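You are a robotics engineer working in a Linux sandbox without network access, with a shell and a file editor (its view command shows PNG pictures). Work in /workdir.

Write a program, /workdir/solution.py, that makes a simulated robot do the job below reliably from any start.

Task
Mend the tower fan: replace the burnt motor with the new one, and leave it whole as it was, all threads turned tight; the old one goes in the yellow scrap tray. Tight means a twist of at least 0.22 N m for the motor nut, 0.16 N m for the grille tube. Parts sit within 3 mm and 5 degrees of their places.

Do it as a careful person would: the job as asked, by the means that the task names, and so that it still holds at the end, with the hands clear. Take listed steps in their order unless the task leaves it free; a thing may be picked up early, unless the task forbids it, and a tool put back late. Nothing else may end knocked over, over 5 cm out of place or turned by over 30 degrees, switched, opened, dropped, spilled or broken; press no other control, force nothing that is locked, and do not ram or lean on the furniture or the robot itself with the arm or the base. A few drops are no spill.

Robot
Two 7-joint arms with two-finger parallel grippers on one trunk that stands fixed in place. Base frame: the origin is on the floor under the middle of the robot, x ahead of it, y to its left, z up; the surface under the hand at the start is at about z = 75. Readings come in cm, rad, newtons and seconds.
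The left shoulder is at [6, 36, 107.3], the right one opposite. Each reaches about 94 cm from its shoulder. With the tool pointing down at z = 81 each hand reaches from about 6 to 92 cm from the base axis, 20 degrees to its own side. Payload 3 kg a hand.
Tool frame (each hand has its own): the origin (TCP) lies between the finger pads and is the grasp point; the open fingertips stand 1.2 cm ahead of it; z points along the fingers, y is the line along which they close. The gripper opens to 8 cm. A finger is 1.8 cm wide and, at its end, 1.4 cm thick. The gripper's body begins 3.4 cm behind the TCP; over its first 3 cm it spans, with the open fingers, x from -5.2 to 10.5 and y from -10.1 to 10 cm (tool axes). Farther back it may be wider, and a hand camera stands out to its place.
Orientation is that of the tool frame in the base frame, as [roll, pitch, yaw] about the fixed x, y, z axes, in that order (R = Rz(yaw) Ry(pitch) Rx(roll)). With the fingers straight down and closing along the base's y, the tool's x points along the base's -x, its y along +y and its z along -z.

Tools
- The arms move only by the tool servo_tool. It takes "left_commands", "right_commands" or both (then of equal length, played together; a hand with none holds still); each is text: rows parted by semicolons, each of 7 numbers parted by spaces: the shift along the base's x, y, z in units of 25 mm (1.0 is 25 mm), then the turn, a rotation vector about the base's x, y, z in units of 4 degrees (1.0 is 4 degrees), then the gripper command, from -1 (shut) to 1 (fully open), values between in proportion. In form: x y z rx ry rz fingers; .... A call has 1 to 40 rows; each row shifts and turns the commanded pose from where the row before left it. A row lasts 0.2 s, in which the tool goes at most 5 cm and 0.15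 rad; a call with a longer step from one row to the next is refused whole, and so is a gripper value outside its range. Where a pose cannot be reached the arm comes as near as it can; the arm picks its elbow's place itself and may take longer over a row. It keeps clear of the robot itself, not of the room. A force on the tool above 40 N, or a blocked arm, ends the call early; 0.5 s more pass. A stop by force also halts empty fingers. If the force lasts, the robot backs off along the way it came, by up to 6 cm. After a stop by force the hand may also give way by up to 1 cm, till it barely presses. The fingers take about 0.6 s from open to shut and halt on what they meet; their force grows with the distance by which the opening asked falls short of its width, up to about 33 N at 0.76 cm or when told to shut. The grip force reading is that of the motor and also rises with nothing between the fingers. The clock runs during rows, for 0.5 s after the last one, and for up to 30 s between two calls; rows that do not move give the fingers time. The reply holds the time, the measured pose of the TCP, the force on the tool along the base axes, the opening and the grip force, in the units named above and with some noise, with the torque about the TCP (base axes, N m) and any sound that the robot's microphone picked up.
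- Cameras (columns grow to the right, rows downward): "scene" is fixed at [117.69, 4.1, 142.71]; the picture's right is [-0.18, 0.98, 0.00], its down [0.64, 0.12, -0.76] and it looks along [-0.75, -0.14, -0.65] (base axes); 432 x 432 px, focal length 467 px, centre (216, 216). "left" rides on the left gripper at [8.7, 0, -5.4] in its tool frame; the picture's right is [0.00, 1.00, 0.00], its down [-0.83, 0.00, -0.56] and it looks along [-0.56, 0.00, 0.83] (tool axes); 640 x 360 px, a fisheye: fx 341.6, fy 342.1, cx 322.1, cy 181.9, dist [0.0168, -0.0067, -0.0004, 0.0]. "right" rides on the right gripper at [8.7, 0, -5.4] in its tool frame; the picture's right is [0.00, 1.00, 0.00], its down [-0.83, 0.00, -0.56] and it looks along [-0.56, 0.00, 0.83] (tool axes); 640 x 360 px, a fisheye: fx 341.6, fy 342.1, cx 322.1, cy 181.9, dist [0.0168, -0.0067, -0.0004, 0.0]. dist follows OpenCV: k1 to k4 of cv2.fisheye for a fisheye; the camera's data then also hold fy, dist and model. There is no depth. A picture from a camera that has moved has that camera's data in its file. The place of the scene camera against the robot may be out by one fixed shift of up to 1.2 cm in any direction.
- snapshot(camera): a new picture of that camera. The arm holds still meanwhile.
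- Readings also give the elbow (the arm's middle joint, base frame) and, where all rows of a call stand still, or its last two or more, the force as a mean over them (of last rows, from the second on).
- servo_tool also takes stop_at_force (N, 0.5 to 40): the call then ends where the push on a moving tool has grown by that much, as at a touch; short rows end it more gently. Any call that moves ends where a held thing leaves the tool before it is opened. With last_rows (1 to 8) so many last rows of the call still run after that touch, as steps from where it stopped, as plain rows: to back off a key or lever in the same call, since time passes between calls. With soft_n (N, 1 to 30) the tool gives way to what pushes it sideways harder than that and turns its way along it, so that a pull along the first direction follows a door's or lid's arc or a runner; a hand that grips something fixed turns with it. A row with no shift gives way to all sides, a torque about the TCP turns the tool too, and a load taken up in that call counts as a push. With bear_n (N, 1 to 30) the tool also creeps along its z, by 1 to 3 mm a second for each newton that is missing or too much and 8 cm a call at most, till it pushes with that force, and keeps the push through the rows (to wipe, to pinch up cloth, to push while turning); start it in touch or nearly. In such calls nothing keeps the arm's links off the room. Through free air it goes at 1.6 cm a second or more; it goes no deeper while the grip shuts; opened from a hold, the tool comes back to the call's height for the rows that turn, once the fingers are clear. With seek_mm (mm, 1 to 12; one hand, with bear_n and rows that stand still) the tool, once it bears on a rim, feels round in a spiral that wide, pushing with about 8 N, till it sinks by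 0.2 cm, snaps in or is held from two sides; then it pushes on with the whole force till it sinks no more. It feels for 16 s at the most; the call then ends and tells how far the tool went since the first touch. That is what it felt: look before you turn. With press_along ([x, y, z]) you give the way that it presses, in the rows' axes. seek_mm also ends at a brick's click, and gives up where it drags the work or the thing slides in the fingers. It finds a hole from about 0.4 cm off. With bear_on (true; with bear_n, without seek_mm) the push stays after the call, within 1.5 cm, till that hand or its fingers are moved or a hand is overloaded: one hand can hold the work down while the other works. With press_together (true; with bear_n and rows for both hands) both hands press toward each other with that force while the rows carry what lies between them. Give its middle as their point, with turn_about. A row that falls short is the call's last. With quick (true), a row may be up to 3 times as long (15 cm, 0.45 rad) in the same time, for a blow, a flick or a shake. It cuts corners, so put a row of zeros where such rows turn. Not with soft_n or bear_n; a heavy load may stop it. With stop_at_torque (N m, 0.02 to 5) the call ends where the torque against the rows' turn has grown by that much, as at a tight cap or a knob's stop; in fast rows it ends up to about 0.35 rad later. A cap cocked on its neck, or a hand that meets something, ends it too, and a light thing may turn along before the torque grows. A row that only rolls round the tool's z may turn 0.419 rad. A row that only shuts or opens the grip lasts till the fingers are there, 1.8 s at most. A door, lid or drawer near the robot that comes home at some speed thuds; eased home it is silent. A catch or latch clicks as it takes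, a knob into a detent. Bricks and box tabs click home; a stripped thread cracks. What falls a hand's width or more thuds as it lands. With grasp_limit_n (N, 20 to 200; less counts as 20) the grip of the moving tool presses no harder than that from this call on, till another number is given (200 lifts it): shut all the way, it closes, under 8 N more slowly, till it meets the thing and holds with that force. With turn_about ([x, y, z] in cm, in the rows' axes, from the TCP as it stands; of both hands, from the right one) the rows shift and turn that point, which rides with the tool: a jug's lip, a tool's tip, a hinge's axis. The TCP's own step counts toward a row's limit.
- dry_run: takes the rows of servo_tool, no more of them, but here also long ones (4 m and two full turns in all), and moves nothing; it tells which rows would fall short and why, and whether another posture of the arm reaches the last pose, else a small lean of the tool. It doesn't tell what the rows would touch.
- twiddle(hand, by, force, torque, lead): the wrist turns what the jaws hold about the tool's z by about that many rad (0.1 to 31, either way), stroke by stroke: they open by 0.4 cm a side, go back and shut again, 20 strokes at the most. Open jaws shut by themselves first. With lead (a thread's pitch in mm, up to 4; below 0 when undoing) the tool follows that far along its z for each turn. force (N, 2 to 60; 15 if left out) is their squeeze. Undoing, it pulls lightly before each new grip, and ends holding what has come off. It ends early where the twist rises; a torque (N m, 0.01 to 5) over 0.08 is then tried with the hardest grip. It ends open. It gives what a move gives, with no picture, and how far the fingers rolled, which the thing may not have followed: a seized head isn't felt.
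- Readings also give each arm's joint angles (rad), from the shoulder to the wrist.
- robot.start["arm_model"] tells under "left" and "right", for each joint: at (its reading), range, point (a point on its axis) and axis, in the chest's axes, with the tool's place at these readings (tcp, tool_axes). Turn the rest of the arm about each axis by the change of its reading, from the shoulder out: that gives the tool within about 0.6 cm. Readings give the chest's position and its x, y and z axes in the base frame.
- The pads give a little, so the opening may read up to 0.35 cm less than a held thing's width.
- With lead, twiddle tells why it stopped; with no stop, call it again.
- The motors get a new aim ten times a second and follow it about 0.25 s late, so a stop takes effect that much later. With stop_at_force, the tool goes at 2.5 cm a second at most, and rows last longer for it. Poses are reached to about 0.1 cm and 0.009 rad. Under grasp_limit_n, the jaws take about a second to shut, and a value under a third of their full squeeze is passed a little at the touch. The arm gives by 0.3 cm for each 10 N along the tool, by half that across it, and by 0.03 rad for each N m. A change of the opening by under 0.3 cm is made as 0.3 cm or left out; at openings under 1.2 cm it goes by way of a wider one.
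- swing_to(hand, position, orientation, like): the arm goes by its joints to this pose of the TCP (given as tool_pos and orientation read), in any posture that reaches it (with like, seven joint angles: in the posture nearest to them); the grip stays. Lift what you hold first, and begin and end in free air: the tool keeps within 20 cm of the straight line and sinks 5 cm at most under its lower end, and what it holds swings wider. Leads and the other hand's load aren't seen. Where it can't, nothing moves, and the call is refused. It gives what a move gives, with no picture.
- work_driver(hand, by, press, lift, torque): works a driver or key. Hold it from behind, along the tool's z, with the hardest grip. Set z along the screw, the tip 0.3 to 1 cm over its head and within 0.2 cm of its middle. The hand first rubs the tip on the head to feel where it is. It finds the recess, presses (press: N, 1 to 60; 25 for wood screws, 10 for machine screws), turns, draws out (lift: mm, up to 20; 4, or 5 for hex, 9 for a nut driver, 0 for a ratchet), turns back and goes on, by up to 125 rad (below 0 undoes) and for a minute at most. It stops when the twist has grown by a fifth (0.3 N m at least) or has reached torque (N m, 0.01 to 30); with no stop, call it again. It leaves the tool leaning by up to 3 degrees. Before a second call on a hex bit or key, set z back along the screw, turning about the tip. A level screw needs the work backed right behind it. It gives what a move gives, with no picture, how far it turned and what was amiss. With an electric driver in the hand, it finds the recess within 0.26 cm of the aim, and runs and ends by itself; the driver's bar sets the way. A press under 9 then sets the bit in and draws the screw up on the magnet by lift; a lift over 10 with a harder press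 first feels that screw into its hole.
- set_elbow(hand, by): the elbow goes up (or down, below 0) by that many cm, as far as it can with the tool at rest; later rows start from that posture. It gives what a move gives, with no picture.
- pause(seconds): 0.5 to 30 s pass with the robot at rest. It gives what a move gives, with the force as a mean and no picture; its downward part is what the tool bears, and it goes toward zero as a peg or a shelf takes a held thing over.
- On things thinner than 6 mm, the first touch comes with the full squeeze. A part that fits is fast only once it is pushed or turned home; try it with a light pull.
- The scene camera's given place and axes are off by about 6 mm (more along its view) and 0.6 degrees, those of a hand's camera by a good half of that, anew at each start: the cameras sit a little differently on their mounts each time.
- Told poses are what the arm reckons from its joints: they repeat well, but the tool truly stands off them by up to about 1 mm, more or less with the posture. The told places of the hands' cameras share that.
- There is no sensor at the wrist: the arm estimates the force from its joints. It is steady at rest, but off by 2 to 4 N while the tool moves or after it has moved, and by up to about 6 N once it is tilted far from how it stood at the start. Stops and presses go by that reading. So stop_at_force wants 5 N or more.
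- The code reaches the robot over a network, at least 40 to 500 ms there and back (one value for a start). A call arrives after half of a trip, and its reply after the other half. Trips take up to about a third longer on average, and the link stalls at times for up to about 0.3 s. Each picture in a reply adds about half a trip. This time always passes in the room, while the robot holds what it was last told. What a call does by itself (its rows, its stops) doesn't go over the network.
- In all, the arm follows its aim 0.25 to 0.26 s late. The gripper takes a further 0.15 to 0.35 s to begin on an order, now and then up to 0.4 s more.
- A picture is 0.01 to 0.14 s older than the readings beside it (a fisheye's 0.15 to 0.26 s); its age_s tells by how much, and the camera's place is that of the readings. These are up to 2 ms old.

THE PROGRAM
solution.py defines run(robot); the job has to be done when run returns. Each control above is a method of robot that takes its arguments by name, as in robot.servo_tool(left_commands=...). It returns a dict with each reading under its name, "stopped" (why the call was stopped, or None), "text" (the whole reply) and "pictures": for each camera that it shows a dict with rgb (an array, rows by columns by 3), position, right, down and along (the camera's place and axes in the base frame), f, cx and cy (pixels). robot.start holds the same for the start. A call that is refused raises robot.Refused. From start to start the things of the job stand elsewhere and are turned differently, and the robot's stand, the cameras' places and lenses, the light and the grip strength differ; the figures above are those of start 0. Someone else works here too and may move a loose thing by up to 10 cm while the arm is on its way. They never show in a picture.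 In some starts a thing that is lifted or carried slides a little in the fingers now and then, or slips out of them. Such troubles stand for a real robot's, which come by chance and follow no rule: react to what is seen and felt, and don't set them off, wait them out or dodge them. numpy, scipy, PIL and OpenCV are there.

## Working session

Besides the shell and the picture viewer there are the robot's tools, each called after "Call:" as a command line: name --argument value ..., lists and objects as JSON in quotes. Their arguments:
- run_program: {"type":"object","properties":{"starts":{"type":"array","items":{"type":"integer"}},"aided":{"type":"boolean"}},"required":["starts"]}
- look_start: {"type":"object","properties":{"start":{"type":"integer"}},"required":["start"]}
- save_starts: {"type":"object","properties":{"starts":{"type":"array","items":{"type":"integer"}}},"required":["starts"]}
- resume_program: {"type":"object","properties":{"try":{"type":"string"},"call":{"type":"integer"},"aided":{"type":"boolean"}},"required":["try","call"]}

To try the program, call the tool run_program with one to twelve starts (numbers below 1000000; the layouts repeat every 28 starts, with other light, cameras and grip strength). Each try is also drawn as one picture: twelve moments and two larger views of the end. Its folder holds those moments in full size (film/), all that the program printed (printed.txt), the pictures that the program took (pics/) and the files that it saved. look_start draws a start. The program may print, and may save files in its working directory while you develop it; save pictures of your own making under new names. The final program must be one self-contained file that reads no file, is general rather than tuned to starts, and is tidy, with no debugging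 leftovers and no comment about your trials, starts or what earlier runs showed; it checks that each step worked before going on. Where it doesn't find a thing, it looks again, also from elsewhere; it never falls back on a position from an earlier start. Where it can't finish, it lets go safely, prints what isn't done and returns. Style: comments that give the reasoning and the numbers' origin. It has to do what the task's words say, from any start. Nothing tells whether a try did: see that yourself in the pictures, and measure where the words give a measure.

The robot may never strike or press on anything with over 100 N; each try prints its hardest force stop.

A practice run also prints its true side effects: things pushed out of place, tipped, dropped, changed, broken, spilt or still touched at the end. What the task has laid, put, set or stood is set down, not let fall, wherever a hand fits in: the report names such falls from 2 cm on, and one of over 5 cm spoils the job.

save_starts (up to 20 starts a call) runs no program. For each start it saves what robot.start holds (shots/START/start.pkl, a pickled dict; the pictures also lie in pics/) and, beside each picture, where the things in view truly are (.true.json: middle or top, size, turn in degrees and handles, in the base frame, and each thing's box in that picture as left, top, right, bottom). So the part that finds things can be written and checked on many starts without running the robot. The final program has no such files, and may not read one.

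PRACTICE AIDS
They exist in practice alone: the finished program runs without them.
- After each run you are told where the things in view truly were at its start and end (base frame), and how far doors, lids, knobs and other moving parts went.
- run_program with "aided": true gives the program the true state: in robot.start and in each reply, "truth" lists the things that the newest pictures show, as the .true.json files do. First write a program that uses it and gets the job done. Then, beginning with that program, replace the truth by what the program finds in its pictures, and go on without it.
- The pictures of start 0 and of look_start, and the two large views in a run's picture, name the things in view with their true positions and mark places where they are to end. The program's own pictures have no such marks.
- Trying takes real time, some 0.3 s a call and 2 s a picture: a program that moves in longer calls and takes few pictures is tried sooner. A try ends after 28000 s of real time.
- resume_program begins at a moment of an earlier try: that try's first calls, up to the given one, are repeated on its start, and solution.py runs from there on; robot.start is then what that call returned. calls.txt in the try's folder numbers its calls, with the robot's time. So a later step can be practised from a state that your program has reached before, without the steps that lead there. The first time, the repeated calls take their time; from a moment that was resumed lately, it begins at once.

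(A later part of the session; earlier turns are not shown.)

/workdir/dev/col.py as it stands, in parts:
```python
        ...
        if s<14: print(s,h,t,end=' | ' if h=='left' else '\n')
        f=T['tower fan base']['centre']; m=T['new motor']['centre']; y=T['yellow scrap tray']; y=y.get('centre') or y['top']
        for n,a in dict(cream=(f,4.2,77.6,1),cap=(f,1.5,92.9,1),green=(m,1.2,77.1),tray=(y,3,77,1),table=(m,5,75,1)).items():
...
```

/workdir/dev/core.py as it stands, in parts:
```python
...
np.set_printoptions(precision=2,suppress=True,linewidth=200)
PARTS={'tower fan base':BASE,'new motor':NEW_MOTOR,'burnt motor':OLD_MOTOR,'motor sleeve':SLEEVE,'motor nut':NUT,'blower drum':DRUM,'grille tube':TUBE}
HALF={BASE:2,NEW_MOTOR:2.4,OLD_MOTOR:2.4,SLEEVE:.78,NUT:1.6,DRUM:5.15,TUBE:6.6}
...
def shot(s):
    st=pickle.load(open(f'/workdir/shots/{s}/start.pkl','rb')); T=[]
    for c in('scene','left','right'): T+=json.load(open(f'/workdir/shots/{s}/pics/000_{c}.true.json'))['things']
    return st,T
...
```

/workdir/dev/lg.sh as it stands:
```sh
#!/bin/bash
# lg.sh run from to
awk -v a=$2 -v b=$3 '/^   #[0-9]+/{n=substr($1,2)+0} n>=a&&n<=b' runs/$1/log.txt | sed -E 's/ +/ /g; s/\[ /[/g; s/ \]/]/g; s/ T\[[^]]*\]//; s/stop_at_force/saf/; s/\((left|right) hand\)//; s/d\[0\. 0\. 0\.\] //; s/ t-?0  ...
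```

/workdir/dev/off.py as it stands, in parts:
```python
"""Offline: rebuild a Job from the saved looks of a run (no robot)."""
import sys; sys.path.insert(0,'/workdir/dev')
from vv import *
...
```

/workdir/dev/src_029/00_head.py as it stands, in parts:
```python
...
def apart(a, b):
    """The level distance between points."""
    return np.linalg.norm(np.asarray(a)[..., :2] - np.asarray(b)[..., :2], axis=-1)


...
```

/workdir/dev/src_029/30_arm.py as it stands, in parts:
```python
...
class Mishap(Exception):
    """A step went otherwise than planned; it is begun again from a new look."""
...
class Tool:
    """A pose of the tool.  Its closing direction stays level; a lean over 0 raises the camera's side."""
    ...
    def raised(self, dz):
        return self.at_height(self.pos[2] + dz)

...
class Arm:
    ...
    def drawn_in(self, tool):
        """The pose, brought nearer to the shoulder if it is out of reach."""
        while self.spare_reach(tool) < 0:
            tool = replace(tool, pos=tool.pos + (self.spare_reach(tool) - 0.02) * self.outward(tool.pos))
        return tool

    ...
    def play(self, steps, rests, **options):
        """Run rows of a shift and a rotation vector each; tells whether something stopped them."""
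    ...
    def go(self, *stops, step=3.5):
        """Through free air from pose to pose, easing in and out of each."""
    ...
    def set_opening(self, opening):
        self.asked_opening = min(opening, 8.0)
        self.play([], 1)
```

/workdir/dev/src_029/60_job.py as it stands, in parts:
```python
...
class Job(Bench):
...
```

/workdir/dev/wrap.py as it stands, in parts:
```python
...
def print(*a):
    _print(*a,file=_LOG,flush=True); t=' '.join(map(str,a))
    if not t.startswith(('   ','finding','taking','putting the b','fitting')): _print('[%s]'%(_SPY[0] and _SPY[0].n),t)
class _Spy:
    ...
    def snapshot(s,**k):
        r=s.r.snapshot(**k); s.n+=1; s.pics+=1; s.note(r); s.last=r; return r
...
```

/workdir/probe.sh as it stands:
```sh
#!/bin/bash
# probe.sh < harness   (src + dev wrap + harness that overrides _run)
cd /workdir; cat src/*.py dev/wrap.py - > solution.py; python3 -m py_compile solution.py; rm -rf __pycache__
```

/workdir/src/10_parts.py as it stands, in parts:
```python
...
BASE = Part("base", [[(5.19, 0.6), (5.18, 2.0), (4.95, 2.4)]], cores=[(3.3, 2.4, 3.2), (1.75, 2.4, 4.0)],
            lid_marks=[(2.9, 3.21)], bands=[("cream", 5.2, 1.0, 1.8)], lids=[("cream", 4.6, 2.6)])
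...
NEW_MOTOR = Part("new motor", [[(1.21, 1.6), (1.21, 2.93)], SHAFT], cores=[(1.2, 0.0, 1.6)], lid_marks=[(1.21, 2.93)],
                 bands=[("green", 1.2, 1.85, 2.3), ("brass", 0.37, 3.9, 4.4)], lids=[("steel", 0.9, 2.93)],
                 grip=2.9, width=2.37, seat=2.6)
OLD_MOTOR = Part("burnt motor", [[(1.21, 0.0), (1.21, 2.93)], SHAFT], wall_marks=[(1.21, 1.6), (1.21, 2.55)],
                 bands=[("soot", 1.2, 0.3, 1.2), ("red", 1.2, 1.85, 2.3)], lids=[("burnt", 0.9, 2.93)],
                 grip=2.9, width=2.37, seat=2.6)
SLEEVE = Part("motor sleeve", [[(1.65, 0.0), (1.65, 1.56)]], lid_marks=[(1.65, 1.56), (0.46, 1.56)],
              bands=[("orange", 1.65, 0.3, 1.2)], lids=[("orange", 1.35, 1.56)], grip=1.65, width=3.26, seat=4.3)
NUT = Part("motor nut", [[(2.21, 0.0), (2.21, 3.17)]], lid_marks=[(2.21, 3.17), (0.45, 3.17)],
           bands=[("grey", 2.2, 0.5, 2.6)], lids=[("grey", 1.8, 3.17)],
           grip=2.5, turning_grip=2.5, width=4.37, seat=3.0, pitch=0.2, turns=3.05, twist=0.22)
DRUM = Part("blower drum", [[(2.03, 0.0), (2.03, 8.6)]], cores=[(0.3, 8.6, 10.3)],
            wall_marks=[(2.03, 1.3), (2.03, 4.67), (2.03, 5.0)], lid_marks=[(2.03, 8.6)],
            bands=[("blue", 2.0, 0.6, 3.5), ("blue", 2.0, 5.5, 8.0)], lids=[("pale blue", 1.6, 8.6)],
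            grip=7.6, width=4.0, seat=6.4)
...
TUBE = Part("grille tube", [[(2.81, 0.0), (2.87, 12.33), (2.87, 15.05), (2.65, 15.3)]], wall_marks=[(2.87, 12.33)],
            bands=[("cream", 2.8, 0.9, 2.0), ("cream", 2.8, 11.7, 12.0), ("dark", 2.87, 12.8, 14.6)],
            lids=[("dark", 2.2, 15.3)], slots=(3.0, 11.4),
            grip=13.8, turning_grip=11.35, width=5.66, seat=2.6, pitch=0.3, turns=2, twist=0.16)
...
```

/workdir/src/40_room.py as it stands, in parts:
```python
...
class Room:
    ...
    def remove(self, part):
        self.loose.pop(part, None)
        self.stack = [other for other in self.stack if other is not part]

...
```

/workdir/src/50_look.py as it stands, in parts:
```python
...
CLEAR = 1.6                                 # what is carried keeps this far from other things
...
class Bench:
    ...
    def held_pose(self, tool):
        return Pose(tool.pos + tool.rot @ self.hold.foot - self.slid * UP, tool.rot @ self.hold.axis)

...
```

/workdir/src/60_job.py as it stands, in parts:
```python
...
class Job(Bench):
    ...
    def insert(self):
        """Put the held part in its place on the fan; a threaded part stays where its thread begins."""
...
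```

```bash
cd /workdir; python3 - <<'E'
import sys; sys.path.insert(0,'/workdir/dev')
from core import *
B={}
for s in range(28):
    T={t['name']:t for t in shot(s)[1] if 'centre' in t}
    B[s]=np.round(T['tower fan base']['centre'][:2],1).tolist()
    print(s,[np.round(T[k]['centre'][:2],1).tolist() for k in('tower fan base','new motor','yellow scrap tray') if k in T])
open('dev/bases.txt','w').write(repr(B))
E
cat > dev/inject.py <<'E'

# ================= practice only: drop parts on purpose.  DROPS[layout] = [(part, from_fan, rise, aside, lean), ...]
_carry=Job.carry
def _drop(self,tool):
    arm,part=self.arm,self.held
    if not hasattr(self,'drops'):
        b=np.array([t['centre'][:2] for t in self.robot.r.start['truth'] if t['name']=='tower fan base'] or [self.room.loose[BASE].foot[:2]])[0]
        lay=min(BASES,key=lambda k:np.linalg.norm(b-BASES[k])); self.drops=list(DROPS.get(lay,[])); self.rng=np.random.default_rng(lay+SEED)
    fan=apart(self.taken_from,self.room.loose[BASE].foot)<1.5
    for d in self.drops:
        if d[0] is part and d[1]==fan and not self.held_pose(arm.tool).fallen:
            self.drops.remove(d); a=self.rng.uniform(0,6.28); t=arm.tool
            arm.go(arm.drawn_in(t.raised(d[2]-CLEAR)),step=1.5); t=arm.tool
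            if d[3] or d[4]: arm.go(arm.drawn_in(Tool(t.pos+d[3]*np.array([np.cos(a),np.sin(a),0]),t.yaw,t.lean+d[4])),step=1.5)
            arm.set_opening(part.width+1.2); arm.play([],5)
            print('INJECTED drop of',part.name,d[1:])
            self.robot.snapshot(camera='scene')
            print('   truth',[(t['name'],t['centre'],t.get('tilt')) for t in self.robot.now.values() if part.name in t['name']])
            arm.set_opening(0)
            if arm.opening<0.2: raise Mishap('it slipped out of the fingers')
    return _carry(self,tool)
Job.carry=_drop
E
cat > inj.sh <<'E'
#!/bin/bash
cd /workdir; ( cat dev/inject.py; echo "BASES=$(cat dev/bases.txt)"; cat ) | ./probe.sh
E
chmod +x inj.sh
./inj.sh <<'E'
SEED=0
O,N,S,U,D,T=OLD_MOTOR,NEW_MOTOR,SLEEVE,NUT,DRUM,TUBE
DROPS={0:[(O,1,4.5,1.2,0),(N,0,4.5,0,35)],
 1:[(O,1,4.5,2,0),(N,0,4.5,0,35)],
 6:[(O,1,4,0.6,0),(N,0,5,0,30)],
 13:[(O,1,5,1.5,0),(N,0,5,0,40)],
 18:[(S,1,5,1.5,0),(N,0,4.5,0,35)],
 19:[(S,1,5,2.5,0),(N,0,4.5,0,35)],
 21:[(U,1,5.5,1.5,0),(S,0,5,0,45)],
 24:[(U,1,5.5,2.5,0),(N,0,4.5,0,35)],
 25:[(D,0,4,0,25),(U,0,5,0,45)],
 27:[(D,1,4,1,0),(N,0,4.5,0,35)],
 11:[(T,0,4,0,25)],
 5:[(T,1,6,0,0),(D,0,4,0,25),(O,1,4.5,0,0)]}
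E
```

```text
0 [[74.4, -12.4], [50.3, 11.0]]
1 [[74.3, 4.8], [68.3, 20.1], [54.6, 0.3]]
2 [[73.9, 12.1], [64.0, 0.3]]
3 [[77.0, 13.6], [63.4, 12.8], [59.5, -8.2]]
4 [[73.5, 18.3], [65.1, 27.5], [66.0, -9.6]]
5 [[77.6, 14.5], [68.7, 3.0], [78.2, -18.7]]
6 [[75.0, 11.3], [61.0, -18.0], [73.8, -11.4]]
7 [[76.5, 12.2], [85.0, 1.5], [77.6, -12.9]]
8 [[79.2, 10.0], [62.0, -7.7]]
9 [[79.2, 10.6], [78.3, -5.4], [79.8, -19.7]]
10 [[66.3, 15.4], [88.3, 5.5], [77.4, -6.9]]
11 [[72.9, 6.4], [60.0, -0.1], [68.3, -12.5]]
12 [[74.6, 8.4], [64.9, 13.6], [54.7, -5.3]]
13 [[66.1, 15.8], [76.4, 27.1], [75.4, -4.5]]
14 [[62.5, -15.6], [52.1, -12.0], [54.8, 3.7]]
15 [[75.0, -14.1], [59.6, -3.0]]
16 [[78.0, -2.5], [77.2, 9.4], [71.9, -23.9]]
17 [[78.9, 16.0], [69.3, -3.7]]
18 [[73.7, 17.0], [64.3, 3.9], [78.7, -1.5]]
19 [[70.1, 6.5], [68.8, -5.5], [75.8, -18.3]]
20 [[82.5, 29.3], [75.5, 14.1], [81.6, -4.1]]
21 [[75.6, 5.7], [62.8, -11.2], [74.4, -15.1]]
22 [[77.8, -13.0], [46.0, 6.7], [60.2, 2.2]]
23 [[76.4, 15.3], [88.9, 8.4], [82.8, -8.6]]
24 [[78.9, 27.6], [65.8, 7.2]]
25 [[70.6, 11.0], [55.8, 8.1], [60.8, -11.0]]
26 [[73.2, 24.9], [84.0, 16.1], [76.8, -1.5]]
27 [[73.2, 9.6], [63.5, 23.6], [54.9, -4.7]]
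```

Call:
run_program --starts '[0,1,6,13,18,19,21,24,25,27,11,5]' --aided true

```text
start 0: the program ran to its end; ended at 358 s after 170 calls; force stops 0; side effects: none; picture: runs/034_start0/film.png
truly, at the start (base frame, cm): tower fan base middle [74.4, -12.4, 77.0], turned 161.0 degrees; new motor middle [50.3, 11.0, 77.4], turned 161.0 degrees; blower drum middle [74.4, -12.4, 86.5], turned 161.0 degrees; grille tube middle [74.4, -12.4, 84.2], turned 161.0 degrees; top cap middle [74.4, -12.4, 91.5], turned 161.0 degrees; yellow scrap tray top [45.3, -7.2, 75.4], turned -153.0 degrees; tower fan leaflet middle [61.6, -33.8, 88.3], turned 173.0 degrees
truly, at the end (base frame, cm): tower fan base middle [74.5, -12.3, 77.0], turned 164.0 degrees; new motor middle [50.3, 11.0, 77.4], turned 161.0 degrees; motor sleeve middle [54.0, -14.1, 75.8], turned 78.0 degrees; blower drum middle [38.1, 6.2, 80.1], turned -163.0 degrees; motor nut middle [62.2, -14.0, 76.6], turned 49.0 degrees; grille tube middle [62.1, 0.0, 81.6], turned 14.0 degrees; top cap middle [62.1, 0.0, 88.8], turned 14.0 degrees; burnt motor middle [73.7, -13.2, 81.4], turned 164.0 degrees; yellow scrap tray top [45.3, -7.2, 75.4], turned -153.0 degrees; tower fan leaflet middle [61.6, -33.8, 88.3], turned 173.0 degrees; yellow scrap tray middle [45.3, -7.2, 76.7], turned -153.0 degrees
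[150] INJECTED drop of burnt motor (1, 4.5, 1.2, 0)
[152] again: it slipped out of the fingers
[169] Not done: putting the burnt motor in the tray, and all that follows it (the burnt motor is nowhere to be seen).
[170] REAL 637 s, cpu 32 s, calls 170, pics 37

start 1: the program ran to its end; ended at 294 s after 157 calls; force stops 0; side effects: tf burnt was dropped, not set down; picture: runs/034_start1/film.png
truly, at the start (base frame, cm): tower fan base middle [74.3, 4.8, 77.0], turned -137.0 degrees; new motor middle [68.3, 20.1, 77.4], turned -168.0 degrees; blower drum middle [74.3, 4.8, 86.5], turned -137.0 degrees; grille tube middle [74.3, 4.8, 84.2], turned -137.0 degrees; top cap middle [74.3, 4.8, 91.5], turned -137.0 degrees; yellow scrap tray top [54.6, 0.3, 75.4], turned -122.0 degrees; yellow scrap tray middle [54.6, 0.3, 76.7], turned -122.0 degrees
truly, at the end (base frame, cm): tower fan base middle [74.6, 4.8, 77.0], turned -134.0 degrees; new motor middle [68.3, 20.1, 77.4], turned -168.0 degrees; motor sleeve middle [79.9, 31.9, 75.8], turned -153.0 degrees; blower drum middle [80.0, 19.9, 80.1], turned -122.0 degrees; motor nut middle [64.1, 12.2, 76.6], turned 93.0 degrees; grille tube middle [66.0, -10.0, 81.6], turned -67.0 degrees; top cap middle [66.0, -10.0, 88.9], turned -67.0 degrees; burnt motor middle [63.0, 8.9, 76.2], turned -106.0 degrees; yellow scrap tray top [53.8, 0.0, 75.4], turned -121.0 degrees
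[150] INJECTED drop of burnt motor (1, 4.5, 2, 0)
[152] again: it slipped out of the fingers
[156] Not done: putting the burnt motor in the tray, and all that follows it (no hand gets at the burnt motor).
[157] REAL 522 s, cpu 11 s, calls 157, pics 31

start 6: the program ran to its end; ended at 445 s after 199 calls; force stops 0; side effects: none; picture: runs/034_start6/film.png
truly, at the start (base frame, cm): tower fan base middle [75.0, 11.3, 77.0], turned -54.0 degrees; new motor middle [61.0, -18.0, 77.4], turned -4.0 degrees; blower drum middle [75.0, 11.3, 86.5], turned -54.0 degrees; grille tube middle [75.0, 11.3, 84.2], turned -54.0 degrees; top cap middle [75.0, 11.3, 91.5], turned -54.0 degrees; yellow scrap tray top [73.8, -11.4, 75.4], turned 49.0 degrees; yellow scrap tray middle [73.8, -11.4, 76.7], turned 49.0 degrees
truly, at the end (base frame, cm): tower fan base middle [75.0, 11.4, 77.0], turned -52.0 degrees; new motor middle [15.9, -14.2, 5.8], turned -97.0 degrees; motor sleeve middle [64.2, -4.2, 75.8], turned -83.0 degrees; blower drum middle [64.1, 23.8, 80.1], turned -45.0 degrees; motor nut middle [64.1, 5.9, 76.6], turned 157.0 degrees; grille tube middle [78.2, 28.0, 81.6], turned 99.0 degrees; top cap middle [78.2, 28.0, 88.9], turned 99.0 degrees; burnt motor middle [73.6, -11.8, 77.8], turned -39.0 degrees; yellow scrap tray top [73.8, -11.4, 75.4], turned 49.0 degrees
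[148] INJECTED drop of burnt motor (1, 4, 0.6, 0)
[150] again: it slipped out of the fingers
[184] INJECTED drop of new motor (0, 5, 0, 30)
[186] again: it slipped out of the fingers
[198] Not done: fitting the new motor, and all that follows it (the new motor is nowhere to be seen).
[199] REAL 739 s, cpu 61 s, calls 199, pics 43

start 13: the program ran to its end; ended at 783 s after 391 calls; force stops 0; side effects: none; picture: runs/034_start13/film.png
truly, at the start (base frame, cm): tower fan base middle [66.1, 15.8, 77.0], turned -137.0 degrees; new motor middle [76.4, 27.1, 77.4], turned -55.0 degrees; blower drum middle [66.1, 15.8, 86.5], turned -137.0 degrees; grille tube middle [66.1, 15.8, 84.2], turned -137.0 degrees; top cap middle [66.1, 15.8, 91.5], turned -137.0 degrees; yellow scrap tray top [75.4, -4.5, 75.4], turned -129.0 degrees; yellow scrap tray middle [75.4, -4.5, 76.7], turned -129.0 degrees
truly, at the end (base frame, cm): tower fan base middle [66.7, 16.4, 77.0], turned -145.0 degrees; blower drum middle [66.7, 16.4, 86.5], turned -139.0 degrees; grille tube middle [66.7, 16.4, 84.2], turned 22.0 degrees; top cap middle [66.7, 16.4, 91.5], turned 18.0 degrees; burnt motor middle [74.0, -4.0, 76.6], turned 60.0 degrees; yellow scrap tray top [75.4, -4.5, 75.4], turned -129.0 degrees
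[148] INJECTED drop of burnt motor (1, 5, 1.5, 0)
[150] again: it slipped out of the fingers
[184] INJECTED drop of new motor (0, 5, 0, 40)
[186] again: it slipped out of the fingers
[390] The fan is mended.
[391] REAL 1317 s, cpu 32 s, calls 391, pics 75

start 18: the program ran to its end; ended at 317 s after 152 calls; force stops 0; side effects: tf sleeve on the floor; picture: runs/034_start18/film.png
truly, at the start (base frame, cm): tower fan base middle [73.7, 17.0, 77.0], turned -120.0 degrees; new motor middle [64.3, 3.9, 77.4], turned -88.0 degrees; blower drum middle [73.7, 17.0, 86.5], turned -120.0 degrees; grille tube middle [73.7, 17.0, 84.2], turned -120.0 degrees; top cap middle [73.7, 17.0, 91.5], turned -120.0 degrees; yellow scrap tray top [78.7, -1.5, 75.4], turned -119.0 degrees; yellow scrap tray middle [78.7, -1.5, 76.7], turned -119.0 degrees
truly, at the end (base frame, cm): tower fan base middle [74.3, 17.6, 77.0], turned -104.0 degrees; new motor middle [64.3, 3.9, 77.4], turned -88.0 degrees; motor sleeve middle [45.4, 90.1, 0.8], turned 126.0 degrees; blower drum middle [66.1, 31.8, 80.1], turned -94.0 degrees; motor nut middle [62.0, 15.9, 76.6], turned 75.0 degrees; grille tube middle [80.0, 33.7, 81.6], turned 49.0 degrees; top cap middle [80.0, 33.7, 88.9], turned 48.0 degrees; burnt motor middle [74.3, 17.7, 80.0], turned -104.0 degrees; yellow scrap tray top [78.7, -1.5, 75.4], turned -119.0 degrees
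[133] INJECTED drop of motor sleeve (1, 5, 1.5, 0)
[135] again: it slipped out of the fingers
[151] Not done: taking off the motor sleeve, and all that follows it (the motor sleeve is nowhere to be seen).
[152] REAL 563 s, cpu 20 s, calls 152, pics 32

start 19: the program ran to its end; ended at 840 s after 411 calls; force stops 0; side effects: none; picture: runs/034_start19/film.png
truly, at the start (base frame, cm): tower fan base middle [70.1, 6.5, 77.0], turned -76.0 degrees; new motor middle [68.8, -5.5, 77.4], turned 50.0 degrees; blower drum middle [70.1, 6.5, 86.5], turned -76.0 degrees; grille tube middle [70.1, 6.5, 84.2], turned -76.0 degrees; top cap middle [70.1, 6.5, 91.5], turned -76.0 degrees; yellow scrap tray top [75.8, -18.3, 75.4], turned -73.0 degrees; yellow scrap tray middle [75.8, -18.3, 76.7], turned -73.0 degrees
truly, at the end (base frame, cm): tower fan base middle [70.1, 5.8, 77.0], turned -91.0 degrees; blower drum middle [70.1, 5.8, 86.5], turned -82.0 degrees; grille tube middle [70.1, 5.8, 84.2], turned 93.0 degrees; top cap middle [70.1, 5.8, 91.5], turned 93.0 degrees; burnt motor middle [75.3, -18.5, 77.8], turned -56.0 degrees; yellow scrap tray top [75.8, -18.3, 75.4], turned -73.0 degrees
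[133] INJECTED drop of motor sleeve (1, 5, 2.5, 0)
[135] again: it slipped out of the fingers
[194] INJECTED drop of new motor (0, 4.5, 0, 35)
[196] again: it slipped out of the fingers
[206] again: the new motor was not where it was expected
[216] again: it slipped out of the fingers
[410] The fan is mended.
[411] REAL 1356 s, cpu 41 s, calls 411, pics 80

start 21: the program ran to its end; ended at 275 s after 135 calls; force stops 0; side effects: none; picture: runs/034_start21/film.png
truly, at the start (base frame, cm): tower fan base middle [75.6, 5.7, 77.0], turned -139.0 degrees; new motor middle [62.8, -11.2, 77.4], turned 63.0 degrees; blower drum middle [75.6, 5.7, 86.5], turned -139.0 degrees; grille tube middle [75.6, 5.7, 84.2], turned -139.0 degrees; top cap middle [75.6, 5.7, 91.5], turned -139.0 degrees; yellow scrap tray top [74.4, -15.1, 75.4], turned -88.0 degrees; yellow scrap tray middle [74.4, -15.1, 76.7], turned -88.0 degrees
truly, at the end (base frame, cm): tower fan base middle [75.6, 5.6, 77.0], turned -139.0 degrees; new motor middle [62.8, -11.2, 77.4], turned 63.0 degrees; blower drum middle [76.3, 22.0, 80.1], turned -126.0 degrees; motor nut middle [76.1, 4.5, 81.4], turned 20.0 degrees; grille tube middle [62.1, 15.9, 81.6], turned 20.0 degrees; top cap middle [62.1, 15.9, 88.9], turned 20.0 degrees; yellow scrap tray top [74.4, -15.1, 75.4], turned -88.0 degrees
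[116] INJECTED drop of motor nut (1, 5.5, 1.5, 0)
[118] again: it slipped out of the fingers
[134] Not done: taking off the motor nut, and all that follows it (the motor nut is nowhere to be seen).
[135] REAL 492 s, cpu 17 s, calls 135, pics 27

start 24: the program ran to its end; ended at 1159 s after 521 calls; force stops 0; side effects: none; picture: runs/034_start24/film.png
truly, at the start (base frame, cm): tower fan base middle [78.9, 27.6, 77.0], turned -159.0 degrees; new motor middle [65.8, 7.2, 77.4], turned 14.0 degrees; blower drum middle [78.8, 27.6, 86.5], turned -159.0 degrees; grille tube middle [78.9, 27.6, 84.2], turned -159.0 degrees; top cap middle [78.9, 27.6, 91.5], turned -159.0 degrees; yellow scrap tray top [75.7, -9.1, 75.4], turned -111.0 degrees
truly, at the end (base frame, cm): tower fan base middle [79.6, 27.2, 77.0], turned -162.0 degrees; blower drum middle [79.6, 27.1, 86.5], turned -160.0 degrees; grille tube middle [79.6, 27.2, 84.2], turned -31.0 degrees; top cap middle [79.6, 27.2, 91.5], turned -32.0 degrees; burnt motor middle [74.0, -9.0, 77.8], turned -161.0 degrees; yellow scrap tray top [75.7, -9.1, 75.4], turned -111.0 degrees
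[47] again: it slipped out of the fingers
[129] INJECTED drop of motor nut (1, 5.5, 2.5, 0)
[131] again: it slipped out of the fingers
[156] again: the motor nut was not where it was expected
[176] again: the motor nut has been moved
[271] INJECTED drop of new motor (0, 4.5, 0, 35)
[273] again: it slipped out of the fingers
[281] again: the new motor has been moved
[288] again: the new motor was not where it was expected
[296] again: the new motor was not where it was expected
[304] again: the new motor was not where it was expected
[435] again: the blower drum has been moved
[445] again: the blower drum slid in the fingers
[520] The fan is mended.
[521] REAL 1789 s, cpu 83 s, calls 521, pics 107

start 25: the program ran to its end; ended at 711 s after 393 calls; force stops 0; side effects: none; picture: runs/034_start25/film.png
truly, at the start (base frame, cm): tower fan base middle [70.6, 11.0, 77.0], turned -162.0 degrees; new motor middle [55.8, 8.1, 77.4], turned 84.0 degrees; blower drum middle [70.6, 11.0, 86.5], turned -162.0 degrees; grille tube middle [70.6, 11.0, 84.2], turned -162.0 degrees; top cap middle [70.6, 11.0, 91.5], turned -162.0 degrees; yellow scrap tray top [60.8, -11.0, 75.4], turned -144.0 degrees; yellow scrap tray middle [60.8, -11.0, 76.7], turned -144.0 degrees
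truly, at the end (base frame, cm): tower fan base middle [71.0, 11.2, 77.0], turned -173.0 degrees; blower drum middle [71.0, 11.2, 86.5], turned -63.0 degrees; grille tube middle [71.0, 11.2, 84.2], turned -48.0 degrees; top cap middle [71.0, 11.2, 91.5], turned -50.0 degrees; burnt motor middle [60.5, -10.6, 77.8], turned 178.0 degrees; yellow scrap tray top [60.8, -11.0, 75.4], turned -144.0 degrees
[202] INJECTED drop of motor nut (0, 5, 0, 45)
[204] again: it slipped out of the fingers
[283] INJECTED drop of blower drum (0, 4, 0, 25)
[285] again: it slipped out of the fingers
[392] The fan is mended.
[393] REAL 1243 s, cpu 24 s, calls 393, pics 75

start 27: the program ran to its end; ended at 761 s after 387 calls; force stops 1, the hardest at 45 N; side effects: none; picture: runs/034_start27/film.png
truly, at the start (base frame, cm): tower fan base middle [73.2, 9.6, 77.0], turned -147.0 degrees; new motor middle [63.5, 23.6, 77.4], turned 55.0 degrees; blower drum middle [73.2, 9.6, 86.5], turned -147.0 degrees; grille tube middle [73.2, 9.6, 84.2], turned -147.0 degrees; top cap middle [73.2, 9.6, 91.5], turned -147.0 degrees; yellow scrap tray top [54.9, -4.7, 75.4], turned -151.0 degrees; yellow scrap tray middle [54.9, -4.7, 76.7], turned -151.0 degrees; tower fan leaflet middle [88.1, -4.7, 88.3], turned -135.0 degrees
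truly, at the end (base frame, cm): tower fan base middle [72.7, 9.2, 77.0], turned -162.0 degrees; blower drum middle [72.7, 9.2, 86.5], turned -162.0 degrees; grille tube middle [72.7, 9.2, 84.2], turned -19.0 degrees; top cap middle [72.7, 9.2, 91.5], turned -19.0 degrees; burnt motor middle [54.3, -4.9, 77.8], turned -165.0 degrees; yellow scrap tray top [54.9, -4.7, 75.4], turned -151.0 degrees
[67] INJECTED drop of blower drum (1, 4, 1, 0)
[70] again: the arm fell short of its goal
[72] again: the arm was stopped: stopped in row 4 (left hand): the force on the tool passed its limit at 45 N (the readings are from after the stop); the commanded pose is now the measured one
[75] again: the blower drum slid in the fingers
[178] INJECTED drop of new motor (0, 4.5, 0, 35)
[180] again: it slipped out of the fingers
[386] The fan is mended.
[387] REAL 1331 s, cpu 28 s, calls 387, pics 73

start 11: the program ran to its end; ended at 716 s after 344 calls; force stops 0; side effects: none; picture: runs/034_start11/film.png
truly, at the start (base frame, cm): tower fan base middle [72.9, 6.4, 77.0], turned -121.0 degrees; new motor middle [60.0, -0.1, 77.4], turned 125.0 degrees; blower drum middle [72.9, 6.4, 86.5], turned -121.0 degrees; grille tube middle [72.9, 6.4, 84.2], turned -121.0 degrees; top cap middle [72.9, 6.4, 91.5], turned -121.0 degrees; yellow scrap tray top [68.3, -12.5, 75.4], turned -102.0 degrees; yellow scrap tray middle [68.3, -12.5, 76.7], turned -102.0 degrees
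truly, at the end (base frame, cm): tower fan base middle [73.2, 6.9, 77.0], turned -126.0 degrees; blower drum middle [73.2, 7.0, 86.5], turned -118.0 degrees; bearing plate middle [70.2, 34.0, 77.7], turned 163.0 degrees; motor nut middle [73.2, 6.9, 79.6], turned 19.0 degrees; grille tube middle [67.9, 27.2, 77.8], turned 161.0 degrees; top cap middle [70.2, 34.0, 77.8], turned 161.0 degrees; burnt motor middle [67.1, -12.6, 77.8], turned -102.0 degrees; yellow scrap tray top [68.3, -12.5, 75.4], turned -102.0 degrees
[281] INJECTED drop of grille tube (0, 4, 0, 25)
[283] again: it slipped out of the fingers
[307] again: the grille tube was not where it was expected
[313] again: the grille tube was not where it was expected
[319] again: the grille tube was not where it was expected
[325] again: the grille tube was not where it was expected
[331] again: the grille tube was not where it was expected
[337] again: the grille tube was not where it was expected
[343] again: the grille tube was not where it was expected
[343] Not done: fitting the grille tube, and all that follows it (the grille tube was not where it was expected).
[344] REAL 1103 s, cpu 45 s, calls 344, pics 73

start 5: the program ran to its end; ended at 786 s after 433 calls; force stops 0; side effects: none; picture: runs/034_start5/film.png
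truly, at the start (base frame, cm): tower fan base middle [77.6, 14.5, 77.0], turned -130.0 degrees; new motor middle [68.7, 3.0, 77.4], turned 144.0 degrees; blower drum middle [77.6, 14.5, 86.5], turned -130.0 degrees; grille tube middle [77.6, 14.5, 84.2], turned -130.0 degrees; top cap middle [77.6, 14.5, 91.5], turned -130.0 degrees; yellow scrap tray top [78.2, -18.7, 75.4], turned 116.0 degrees; yellow scrap tray middle [78.2, -18.7, 76.7], turned 116.0 degrees
truly, at the end (base frame, cm): tower fan base middle [77.6, 13.5, 77.0], turned -142.0 degrees; blower drum middle [77.5, 13.5, 86.5], turned -93.0 degrees; grille tube middle [77.6, 13.5, 84.2], turned -27.0 degrees; top cap middle [77.6, 13.5, 91.5], turned -28.0 degrees; burnt motor middle [78.5, -18.9, 77.8], turned 156.0 degrees; yellow scrap tray top [78.2, -18.7, 75.4], turned 116.0 degrees
[49] INJECTED drop of grille tube (1, 6, 0, 0)
[51] again: it slipped out of the fingers
[164] INJECTED drop of burnt motor (1, 4.5, 0, 0)
[166] again: it slipped out of the fingers
[324] INJECTED drop of blower drum (0, 4, 0, 25)
[326] again: it slipped out of the fingers
[432] The fan is mended.
[433] REAL 1328 s, cpu 24 s, calls 433, pics 86
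```

```bash
cd /workdir; dev/lg.sh 034_start19 192 232 170; echo; dev/lg.sh 034_start11 280 320 170
```

```text
 #192 392s(4) l n10 d[-7.34 4.87 0.] -> [61.43 -0.72 82.43] y-34.0 l35.2 F[1.6 0. 2.1] w2.34 
 #193 393s(2) l n1 -> [61.43 -0.72 82.45] y-34.0 l35.1 F[1.6 0. 2.8] w3.55 
 #194 395s(1) l n5 -> [61.43 -0.72 82.44] y-34.0 l35.1 F[1.6 -0.1 2.7] w3.55 
INJECTED drop of new motor (0, 4.5, 0, 35)
 truth [('new motor', [62.8, -1.7, 76.2], 90)]
 #196 396s(1) l n1 -> [61.43 -0.72 82.44] y-34.0 l35.1 F[1.6 0. 2.7] w0.00 
again: it slipped out of the fingers
 #197 397s(1) l n1 -> [61.43 -0.72 82.44] y-34.0 l35.1 F[1.6 0. 2.7] w0.00 
 #198 399s(1) l n1 -> [61.43 -0.72 82.44] y-34.0 l35.1 F[1.6 0.1 2.7] w4.13 
 #199 400s(1) l n3 d[-0.05 0.03 0.36] -> [61.39 -0.73 82.83] y-34.0 l35.0 F[1.3 0.8 1.5] w4.13 
 #200 404s(4) l n17 d[-9.78 6.53 23.17] -> [51.58 5.87 106.04] y-33.7 l0.1 F[1.9 0.4 0.1] w4.13 
 #201 look 
 sight base [70.16 5.84 75.] e1.00 c0.94 err[0.06 -0.36 0.] tilt0 yaw-75.0
 #202 412s(5) l n1 -> [51.58 5.86 106.04] y-33.7 l0.1 F[1.9 0.3 0.1] w4.13 
 #203 416s(3) l n16 d[10.73 -7.36 -25.52] t-5 -> [62.31 -1.58 80.45] y-38.7 l0.0 F[0.3 -0.1 0.7] w4.13 
 #204 look 
 sight new motor None e0.61 c0.45 FAILED
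 #205 420s(3) l n15 d[-9.71 6.7 25.55] t5 -> [52.59 5.17 105.98] y-33.3 l0.1 F[1.9 0. 0.4] w4.13 
 #206 look 
 sight base [70.16 5.81 75.] e1.00 c0.94 err[0.06 -0.39 0.] tilt0 yaw-75.0
again: the new motor was not where it was expected
 #207 429s(6) l n1 -> [52.61 5.17 105.98] y-33.3 l0.1 F[1.9 0. 0.3] w5.93 
 #208 430s(1) l n1 -> [52.61 5.17 105.98] y-33.3 l0.1 F[1.9 0. 0.3] w4.13 
 #209 434s(3) l n15 d[9.66 -6.79 -25.46] t-1 -> [62.26 -1.64 80.48] y-33.8 l-0.1 F[1. 0.4 1.1] w4.13 
 #210 look 
 sight new motor [60.84 -0.35 76.21] e0.64 c0.76 err[-0.02 -0.07 0.01] tilt90 yaw55.0
 #211 436s(1) l n3 d[0. 0.25 0.04] t-2 -> [62.24 -1.39 80.6] y-36.2 l-0.1 F[0.9 -1. 1.2] w4.13 
 #212 438s(2) l n9 d[0.02 -0. -3.95] -> [62.25 -1.39 76.66] y-36.2 l-0.1 F[1.6 1. 1.2] w4.13 saf=8 
 #213 439s(2) l n1 -> [62.24 -1.39 76.65] y-36.2 l-0.2 F[1.6 0.8 1.2] w2.34 
 #214 442s(3) l n7 d[0. 0. 1.6] -> [62.27 -1.38 78.28] y-36.2 l-0.1 F[1.4 -0.1 -0.3] w2.34 saf=15 
 #215 look 
 held new motor slide 0.00 best other e0.45 c0.08 nominal err[0.04 -0.19 -0.06] tilt90 yaw53.0
 #216 447s(6) l n26 d[0.34 -6.55 -0.02] t-137 -> [62.47 -6.19 78.6] y-135.4 l0.3 F[1.6 0.8 0.1] w0.00 stopped in row 19 : the held thing left the tool
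again: it slipped out of the fingers
 #217 448s(1) l n1 -> [62.5 -6.17 78.62] y-135.3 l0.3 F[1.6 0.7 0.1] w0.00 
 #218 449s(1) l n1 -> [62.5 -6.17 78.63] y-135.3 l0.3 F[1.5 0.7 0.1] w4.21 
 #219 450s(1) l n4 d[0. 0. 1.89] -> [62.49 -6.16 80.5] y-135.3 l0.1 F[0.9 1.4 0.3] w4.21 
 #220 457s(5) l n29 d[-6.91 7. 25.5] t100 -> [55.63 0.86 106.01] y-35.4 l0.1 F[1.8 0. 0.8] w4.21 
 #221 look 
 sight base [70.18 5.89 75.] e1.00 c0.94 err[0.08 -0.31 0.] tilt0 yaw-75.0
 #222 465s(5) l n1 -> [55.63 0.85 106.01] y-35.5 l0.2 F[1.8 -0.1 0.8] w4.21 
 #223 472s(7) l n31 d[6.41 -7.47 -25.49] t-100 -> [62.08 -6.64 80.49] y-135.2 l49.9 F[-1.3 -0.7 0.2] w4.21 
 #224 look 
 sight new motor [63.87 -4.64 76.21] e0.91 c0.99 err[-0.18 -0.17 0.01] tilt90 yaw-43.0
 #225 474s(1) l n3 d[0.01 0.14 0.03] t1 -> [62.06 -6.51 80.51] y-133.6 l50.2 F[-0.7 -1.6 0.2] w4.21 
 #226 476s(2) l n9 d[0.03 0.01 -3.86] -> [62.03 -6.46 76.74] y-133.6 l50.2 F[-0.9 -0.3 -0.2] w4.21 saf=8 
 #227 478s(2) l n1 -> [62.04 -6.46 76.74] y-133.7 l50.2 F[-1. -0.3 -0.3] w2.34 
 #228 480s(3) l n7 d[0. 0. 1.6] -> [62. -6.52 78.35] y-133.6 l50.2 F[-1.5 -0.9 -1.5] w2.34 saf=15 
 #229 look 
 held new motor slide 0.00 best other e0.88 c0.66 nominal err[-0.21 -0.27 -0.08] tilt90 yaw-44.0
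 #230 486s(8) l n22 d[-0.06 -0.95 0.84] t50 -> [62.05 -7.5 79.19] y-83.2 l-39.9 F[1.9 2.1 -1.1] w2.34 
 #231 look 
 held new motor slide 0.00 best other e0.56 c0.62 nominal err[-0.02 -0.07 0.13] tilt0 yaw-28.0
 #232 488s(2) l n3 d[0. 0. -0.9] -> [62.02 -7.5 78.26] y-83.2 l-39.9 F[2. 1.4 -0.1] w2.34 saf=8 

 #280 541s(2) l n1 -> [74.73 23.06 92.77] y-10.8 l25.2 F[-0.5 -0.1 0.3] w6.88 
 #281 543s(1) l n5 -> [74.73 23.06 92.76] y-10.8 l25.2 F[-0.4 -0.2 0.3] w6.88 
INJECTED drop of grille tube (0, 4, 0, 25)
 truth [('grille tube', [76.2, 23.7, 77.8], 90)]
 #283 545s(1) l n1 -> [74.73 23.06 92.76] y-10.8 l25.2 F[-0.3 -0.2 0.4] w0.00 
again: it slipped out of the fingers
 #284 546s(1) l n1 -> [74.72 23.06 92.76] y-10.8 l25.2 F[-0.4 -0.1 0.4] w0.00 
 #285 547s(1) l n1 -> [74.72 23.06 92.76] y-10.8 l25.2 F[-0.5 0. 0.4] w7.47 
 #286 548s(1) l n3 d[-0.12 0.02 0.64] -> [74.63 23.1 93.42] y-10.8 l25.2 F[-0.5 -0.4 0.4] w7.47 
 #287 552s(2) l n12 d[-15.46 2.9 12.58] -> [59.08 25.97 105.98] y-10.7 l0.2 F[1.3 0.1 0.2] w7.47 
 #288 look 
 sight base [73.28 6.91 75.] e1.00 c0.96 err[0.08 0.01 0.] tilt0 yaw-126.0
 #289 556s(2) l n1 -> [59.1 25.96 105.97] y-10.7 l0.2 F[1.3 0.1 0.2] w7.47 
 #290 560s(3) l n17 d[19.67 -2.49 -22.13] t6 -> [78.74 23.47 83.9] y-4.5 l-0.2 F[0.5 1.3 0.5] w7.47 
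 #291 look 
 sight grille tube [69.79 26.11 77.87] e0.51 c0.74 err[0.04 1.01 0.07] tilt90 yaw85.0
 #292 562s(1) l n4 d[0.02 0.69 -0.06] t-8 -> [78.76 24.18 83.79] y-12.2 l0.1 F[-0.3 -0.3 0.6] w7.47 
 #293 565s(3) l n13 d[0. -0.02 -5.92] -> [78.79 24.15 77.94] y-12.2 l0.1 F[0.5 -0.1 0.] w7.47 saf=8 
 #294 567s(3) l n1 -> [78.79 24.17 77.96] y-12.1 l0.1 F[0.5 -0.1 -0.2] w5.64 
 #295 569s(4) l n7 d[0. 0. 1.6] -> [78.76 24.22 79.54] y-12.1 l0.1 F[-0.9 0.7 -2.] w5.64 saf=15 
 #296 look 
 held grille tube slide 0.00 best other e0.32 c0.48 nominal err[-0.21 0.27 -0.04] tilt90 yaw82.0
 #297 574s(8) l n16 d[-10.17 5.22 0.04] t80 -> [68.6 29.38 79.56] y67.2 l-0.1 F[1.4 1.1 -1.1] w5.64 
 #298 look 
 held grille tube slide 0.00 best other e0.35 c0.41 nominal err[-0.22 -0.02 -0.05] tilt90 yaw160.0
 #299 576s(2) l n3 d[0. 0. -0.86] -> [68.62 29.4 78.65] y67.7 l-0.1 F[0.3 0.7 -0.7] w5.64 saf=8 
 #300 578s(4) l n13 d[0. 0. -1.35] -> [68.6 29.43 77.95] y67.7 l-0.1 F[0.8 0.4 0.3] w5.62 saf=5 stopped in row 9 : FORCE
 #301 580s(2) l n1 -> [68.6 29.43 77.95] y67.7 l-0.1 F[0.6 0.6 0.5] w7.43 
 #302 582s(2) l n8 d[0. 0. 5.89] -> [68.56 29.44 83.88] y67.7 l-0.1 F[0.4 1.3 0.2] w7.43 
 #303 583s(1) l n1 -> [68.57 29.44 83.87] y67.7 l-0.1 F[0.3 1.2 0.2] w7.43 
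 #304 586s(3) l n11 d[1.77 4.24 -0.03] -> [70.38 33.65 83.91] y67.6 l50.1 F[-1.3 1.7 1.6] w7.43 
 #305 look 
 sight grille tube None nothing FAILED
 #306 593s(5) l n27 d[-14.96 -10.27 22.09] t-82 -> [55.43 23.34 105.96] y-14.4 l-0.2 F[1.3 0.5 1.3] w7.43 
 #307 look 
 sight base [73.29 6.93 75.] e1.00 c0.91 err[0.09 0.03 0.] tilt0 yaw-126.0
again: the grille tube was not where it was expected
 #308 598s(4) l n1 -> [55.44 23.34 105.96] y-14.3 l-0.2 F[1.3 0.5 1.2] w8.00 
 #309 599s(1) l n1 -> [55.44 23.34 105.97] y-14.3 l-0.2 F[1.1 0.3 1.1] w7.50 
 #310 605s(6) l n28 d[14.69 10.81 -22.13] t86 -> [70.17 34.12 83.81] y71.2 l50.1 F[-0.8 1.6 1.2] w7.50 
 #311 look 
 sight grille tube None nothing FAILED
 #312 612s(5) l n28 d[-14.16 -10.62 22.19] t-85 -> [56.05 23.47 105.99] y-14.0 l0.0 F[0.2 0.9 0.8] w7.50 
 #313 look 
 sight base [73.28 6.95 75.] e0.99 c0.92 err[0.08 0.05 0.] tilt0 yaw-126.0
again: the grille tube was not where it was expected
 #314 617s(3) l n1 -> [56.05 23.48 105.99] y-13.9 l0.0 F[0.2 0.9 0.7] w8.00 
 #315 619s(1) l n1 -> [56.05 23.48 105.99] y-13.9 l0.0 F[0.2 0.9 0.7] w7.50 
 #316 625s(4) l n28 d[14.08 10.68 -22.15] t85 -> [70.19 34.12 83.82] y71.4 l50.0 F[-0.9 1.5 1.8] w7.50 
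 #317 look 
 sight grille tube None nothing FAILED
 #318 632s(4) l n28 d[-14.18 -10.62 22.18] t-85 -> [56.03 23.46 106.07] y-14.1 l-0.0 F[0.5 1.7 0.] w7.50 
 #319 look 
 sight base [73.27 6.92 75.] e0.99 c0.95 err[0.07 0.02 0.] tilt0 yaw-126.0
again: the grille tube was not where it was expected
 #320 637s(3) l n1 -> [56.03 23.46 106.08] y-14.0 l0.1 F[0.5 1.8 0.1] w8.00 
```

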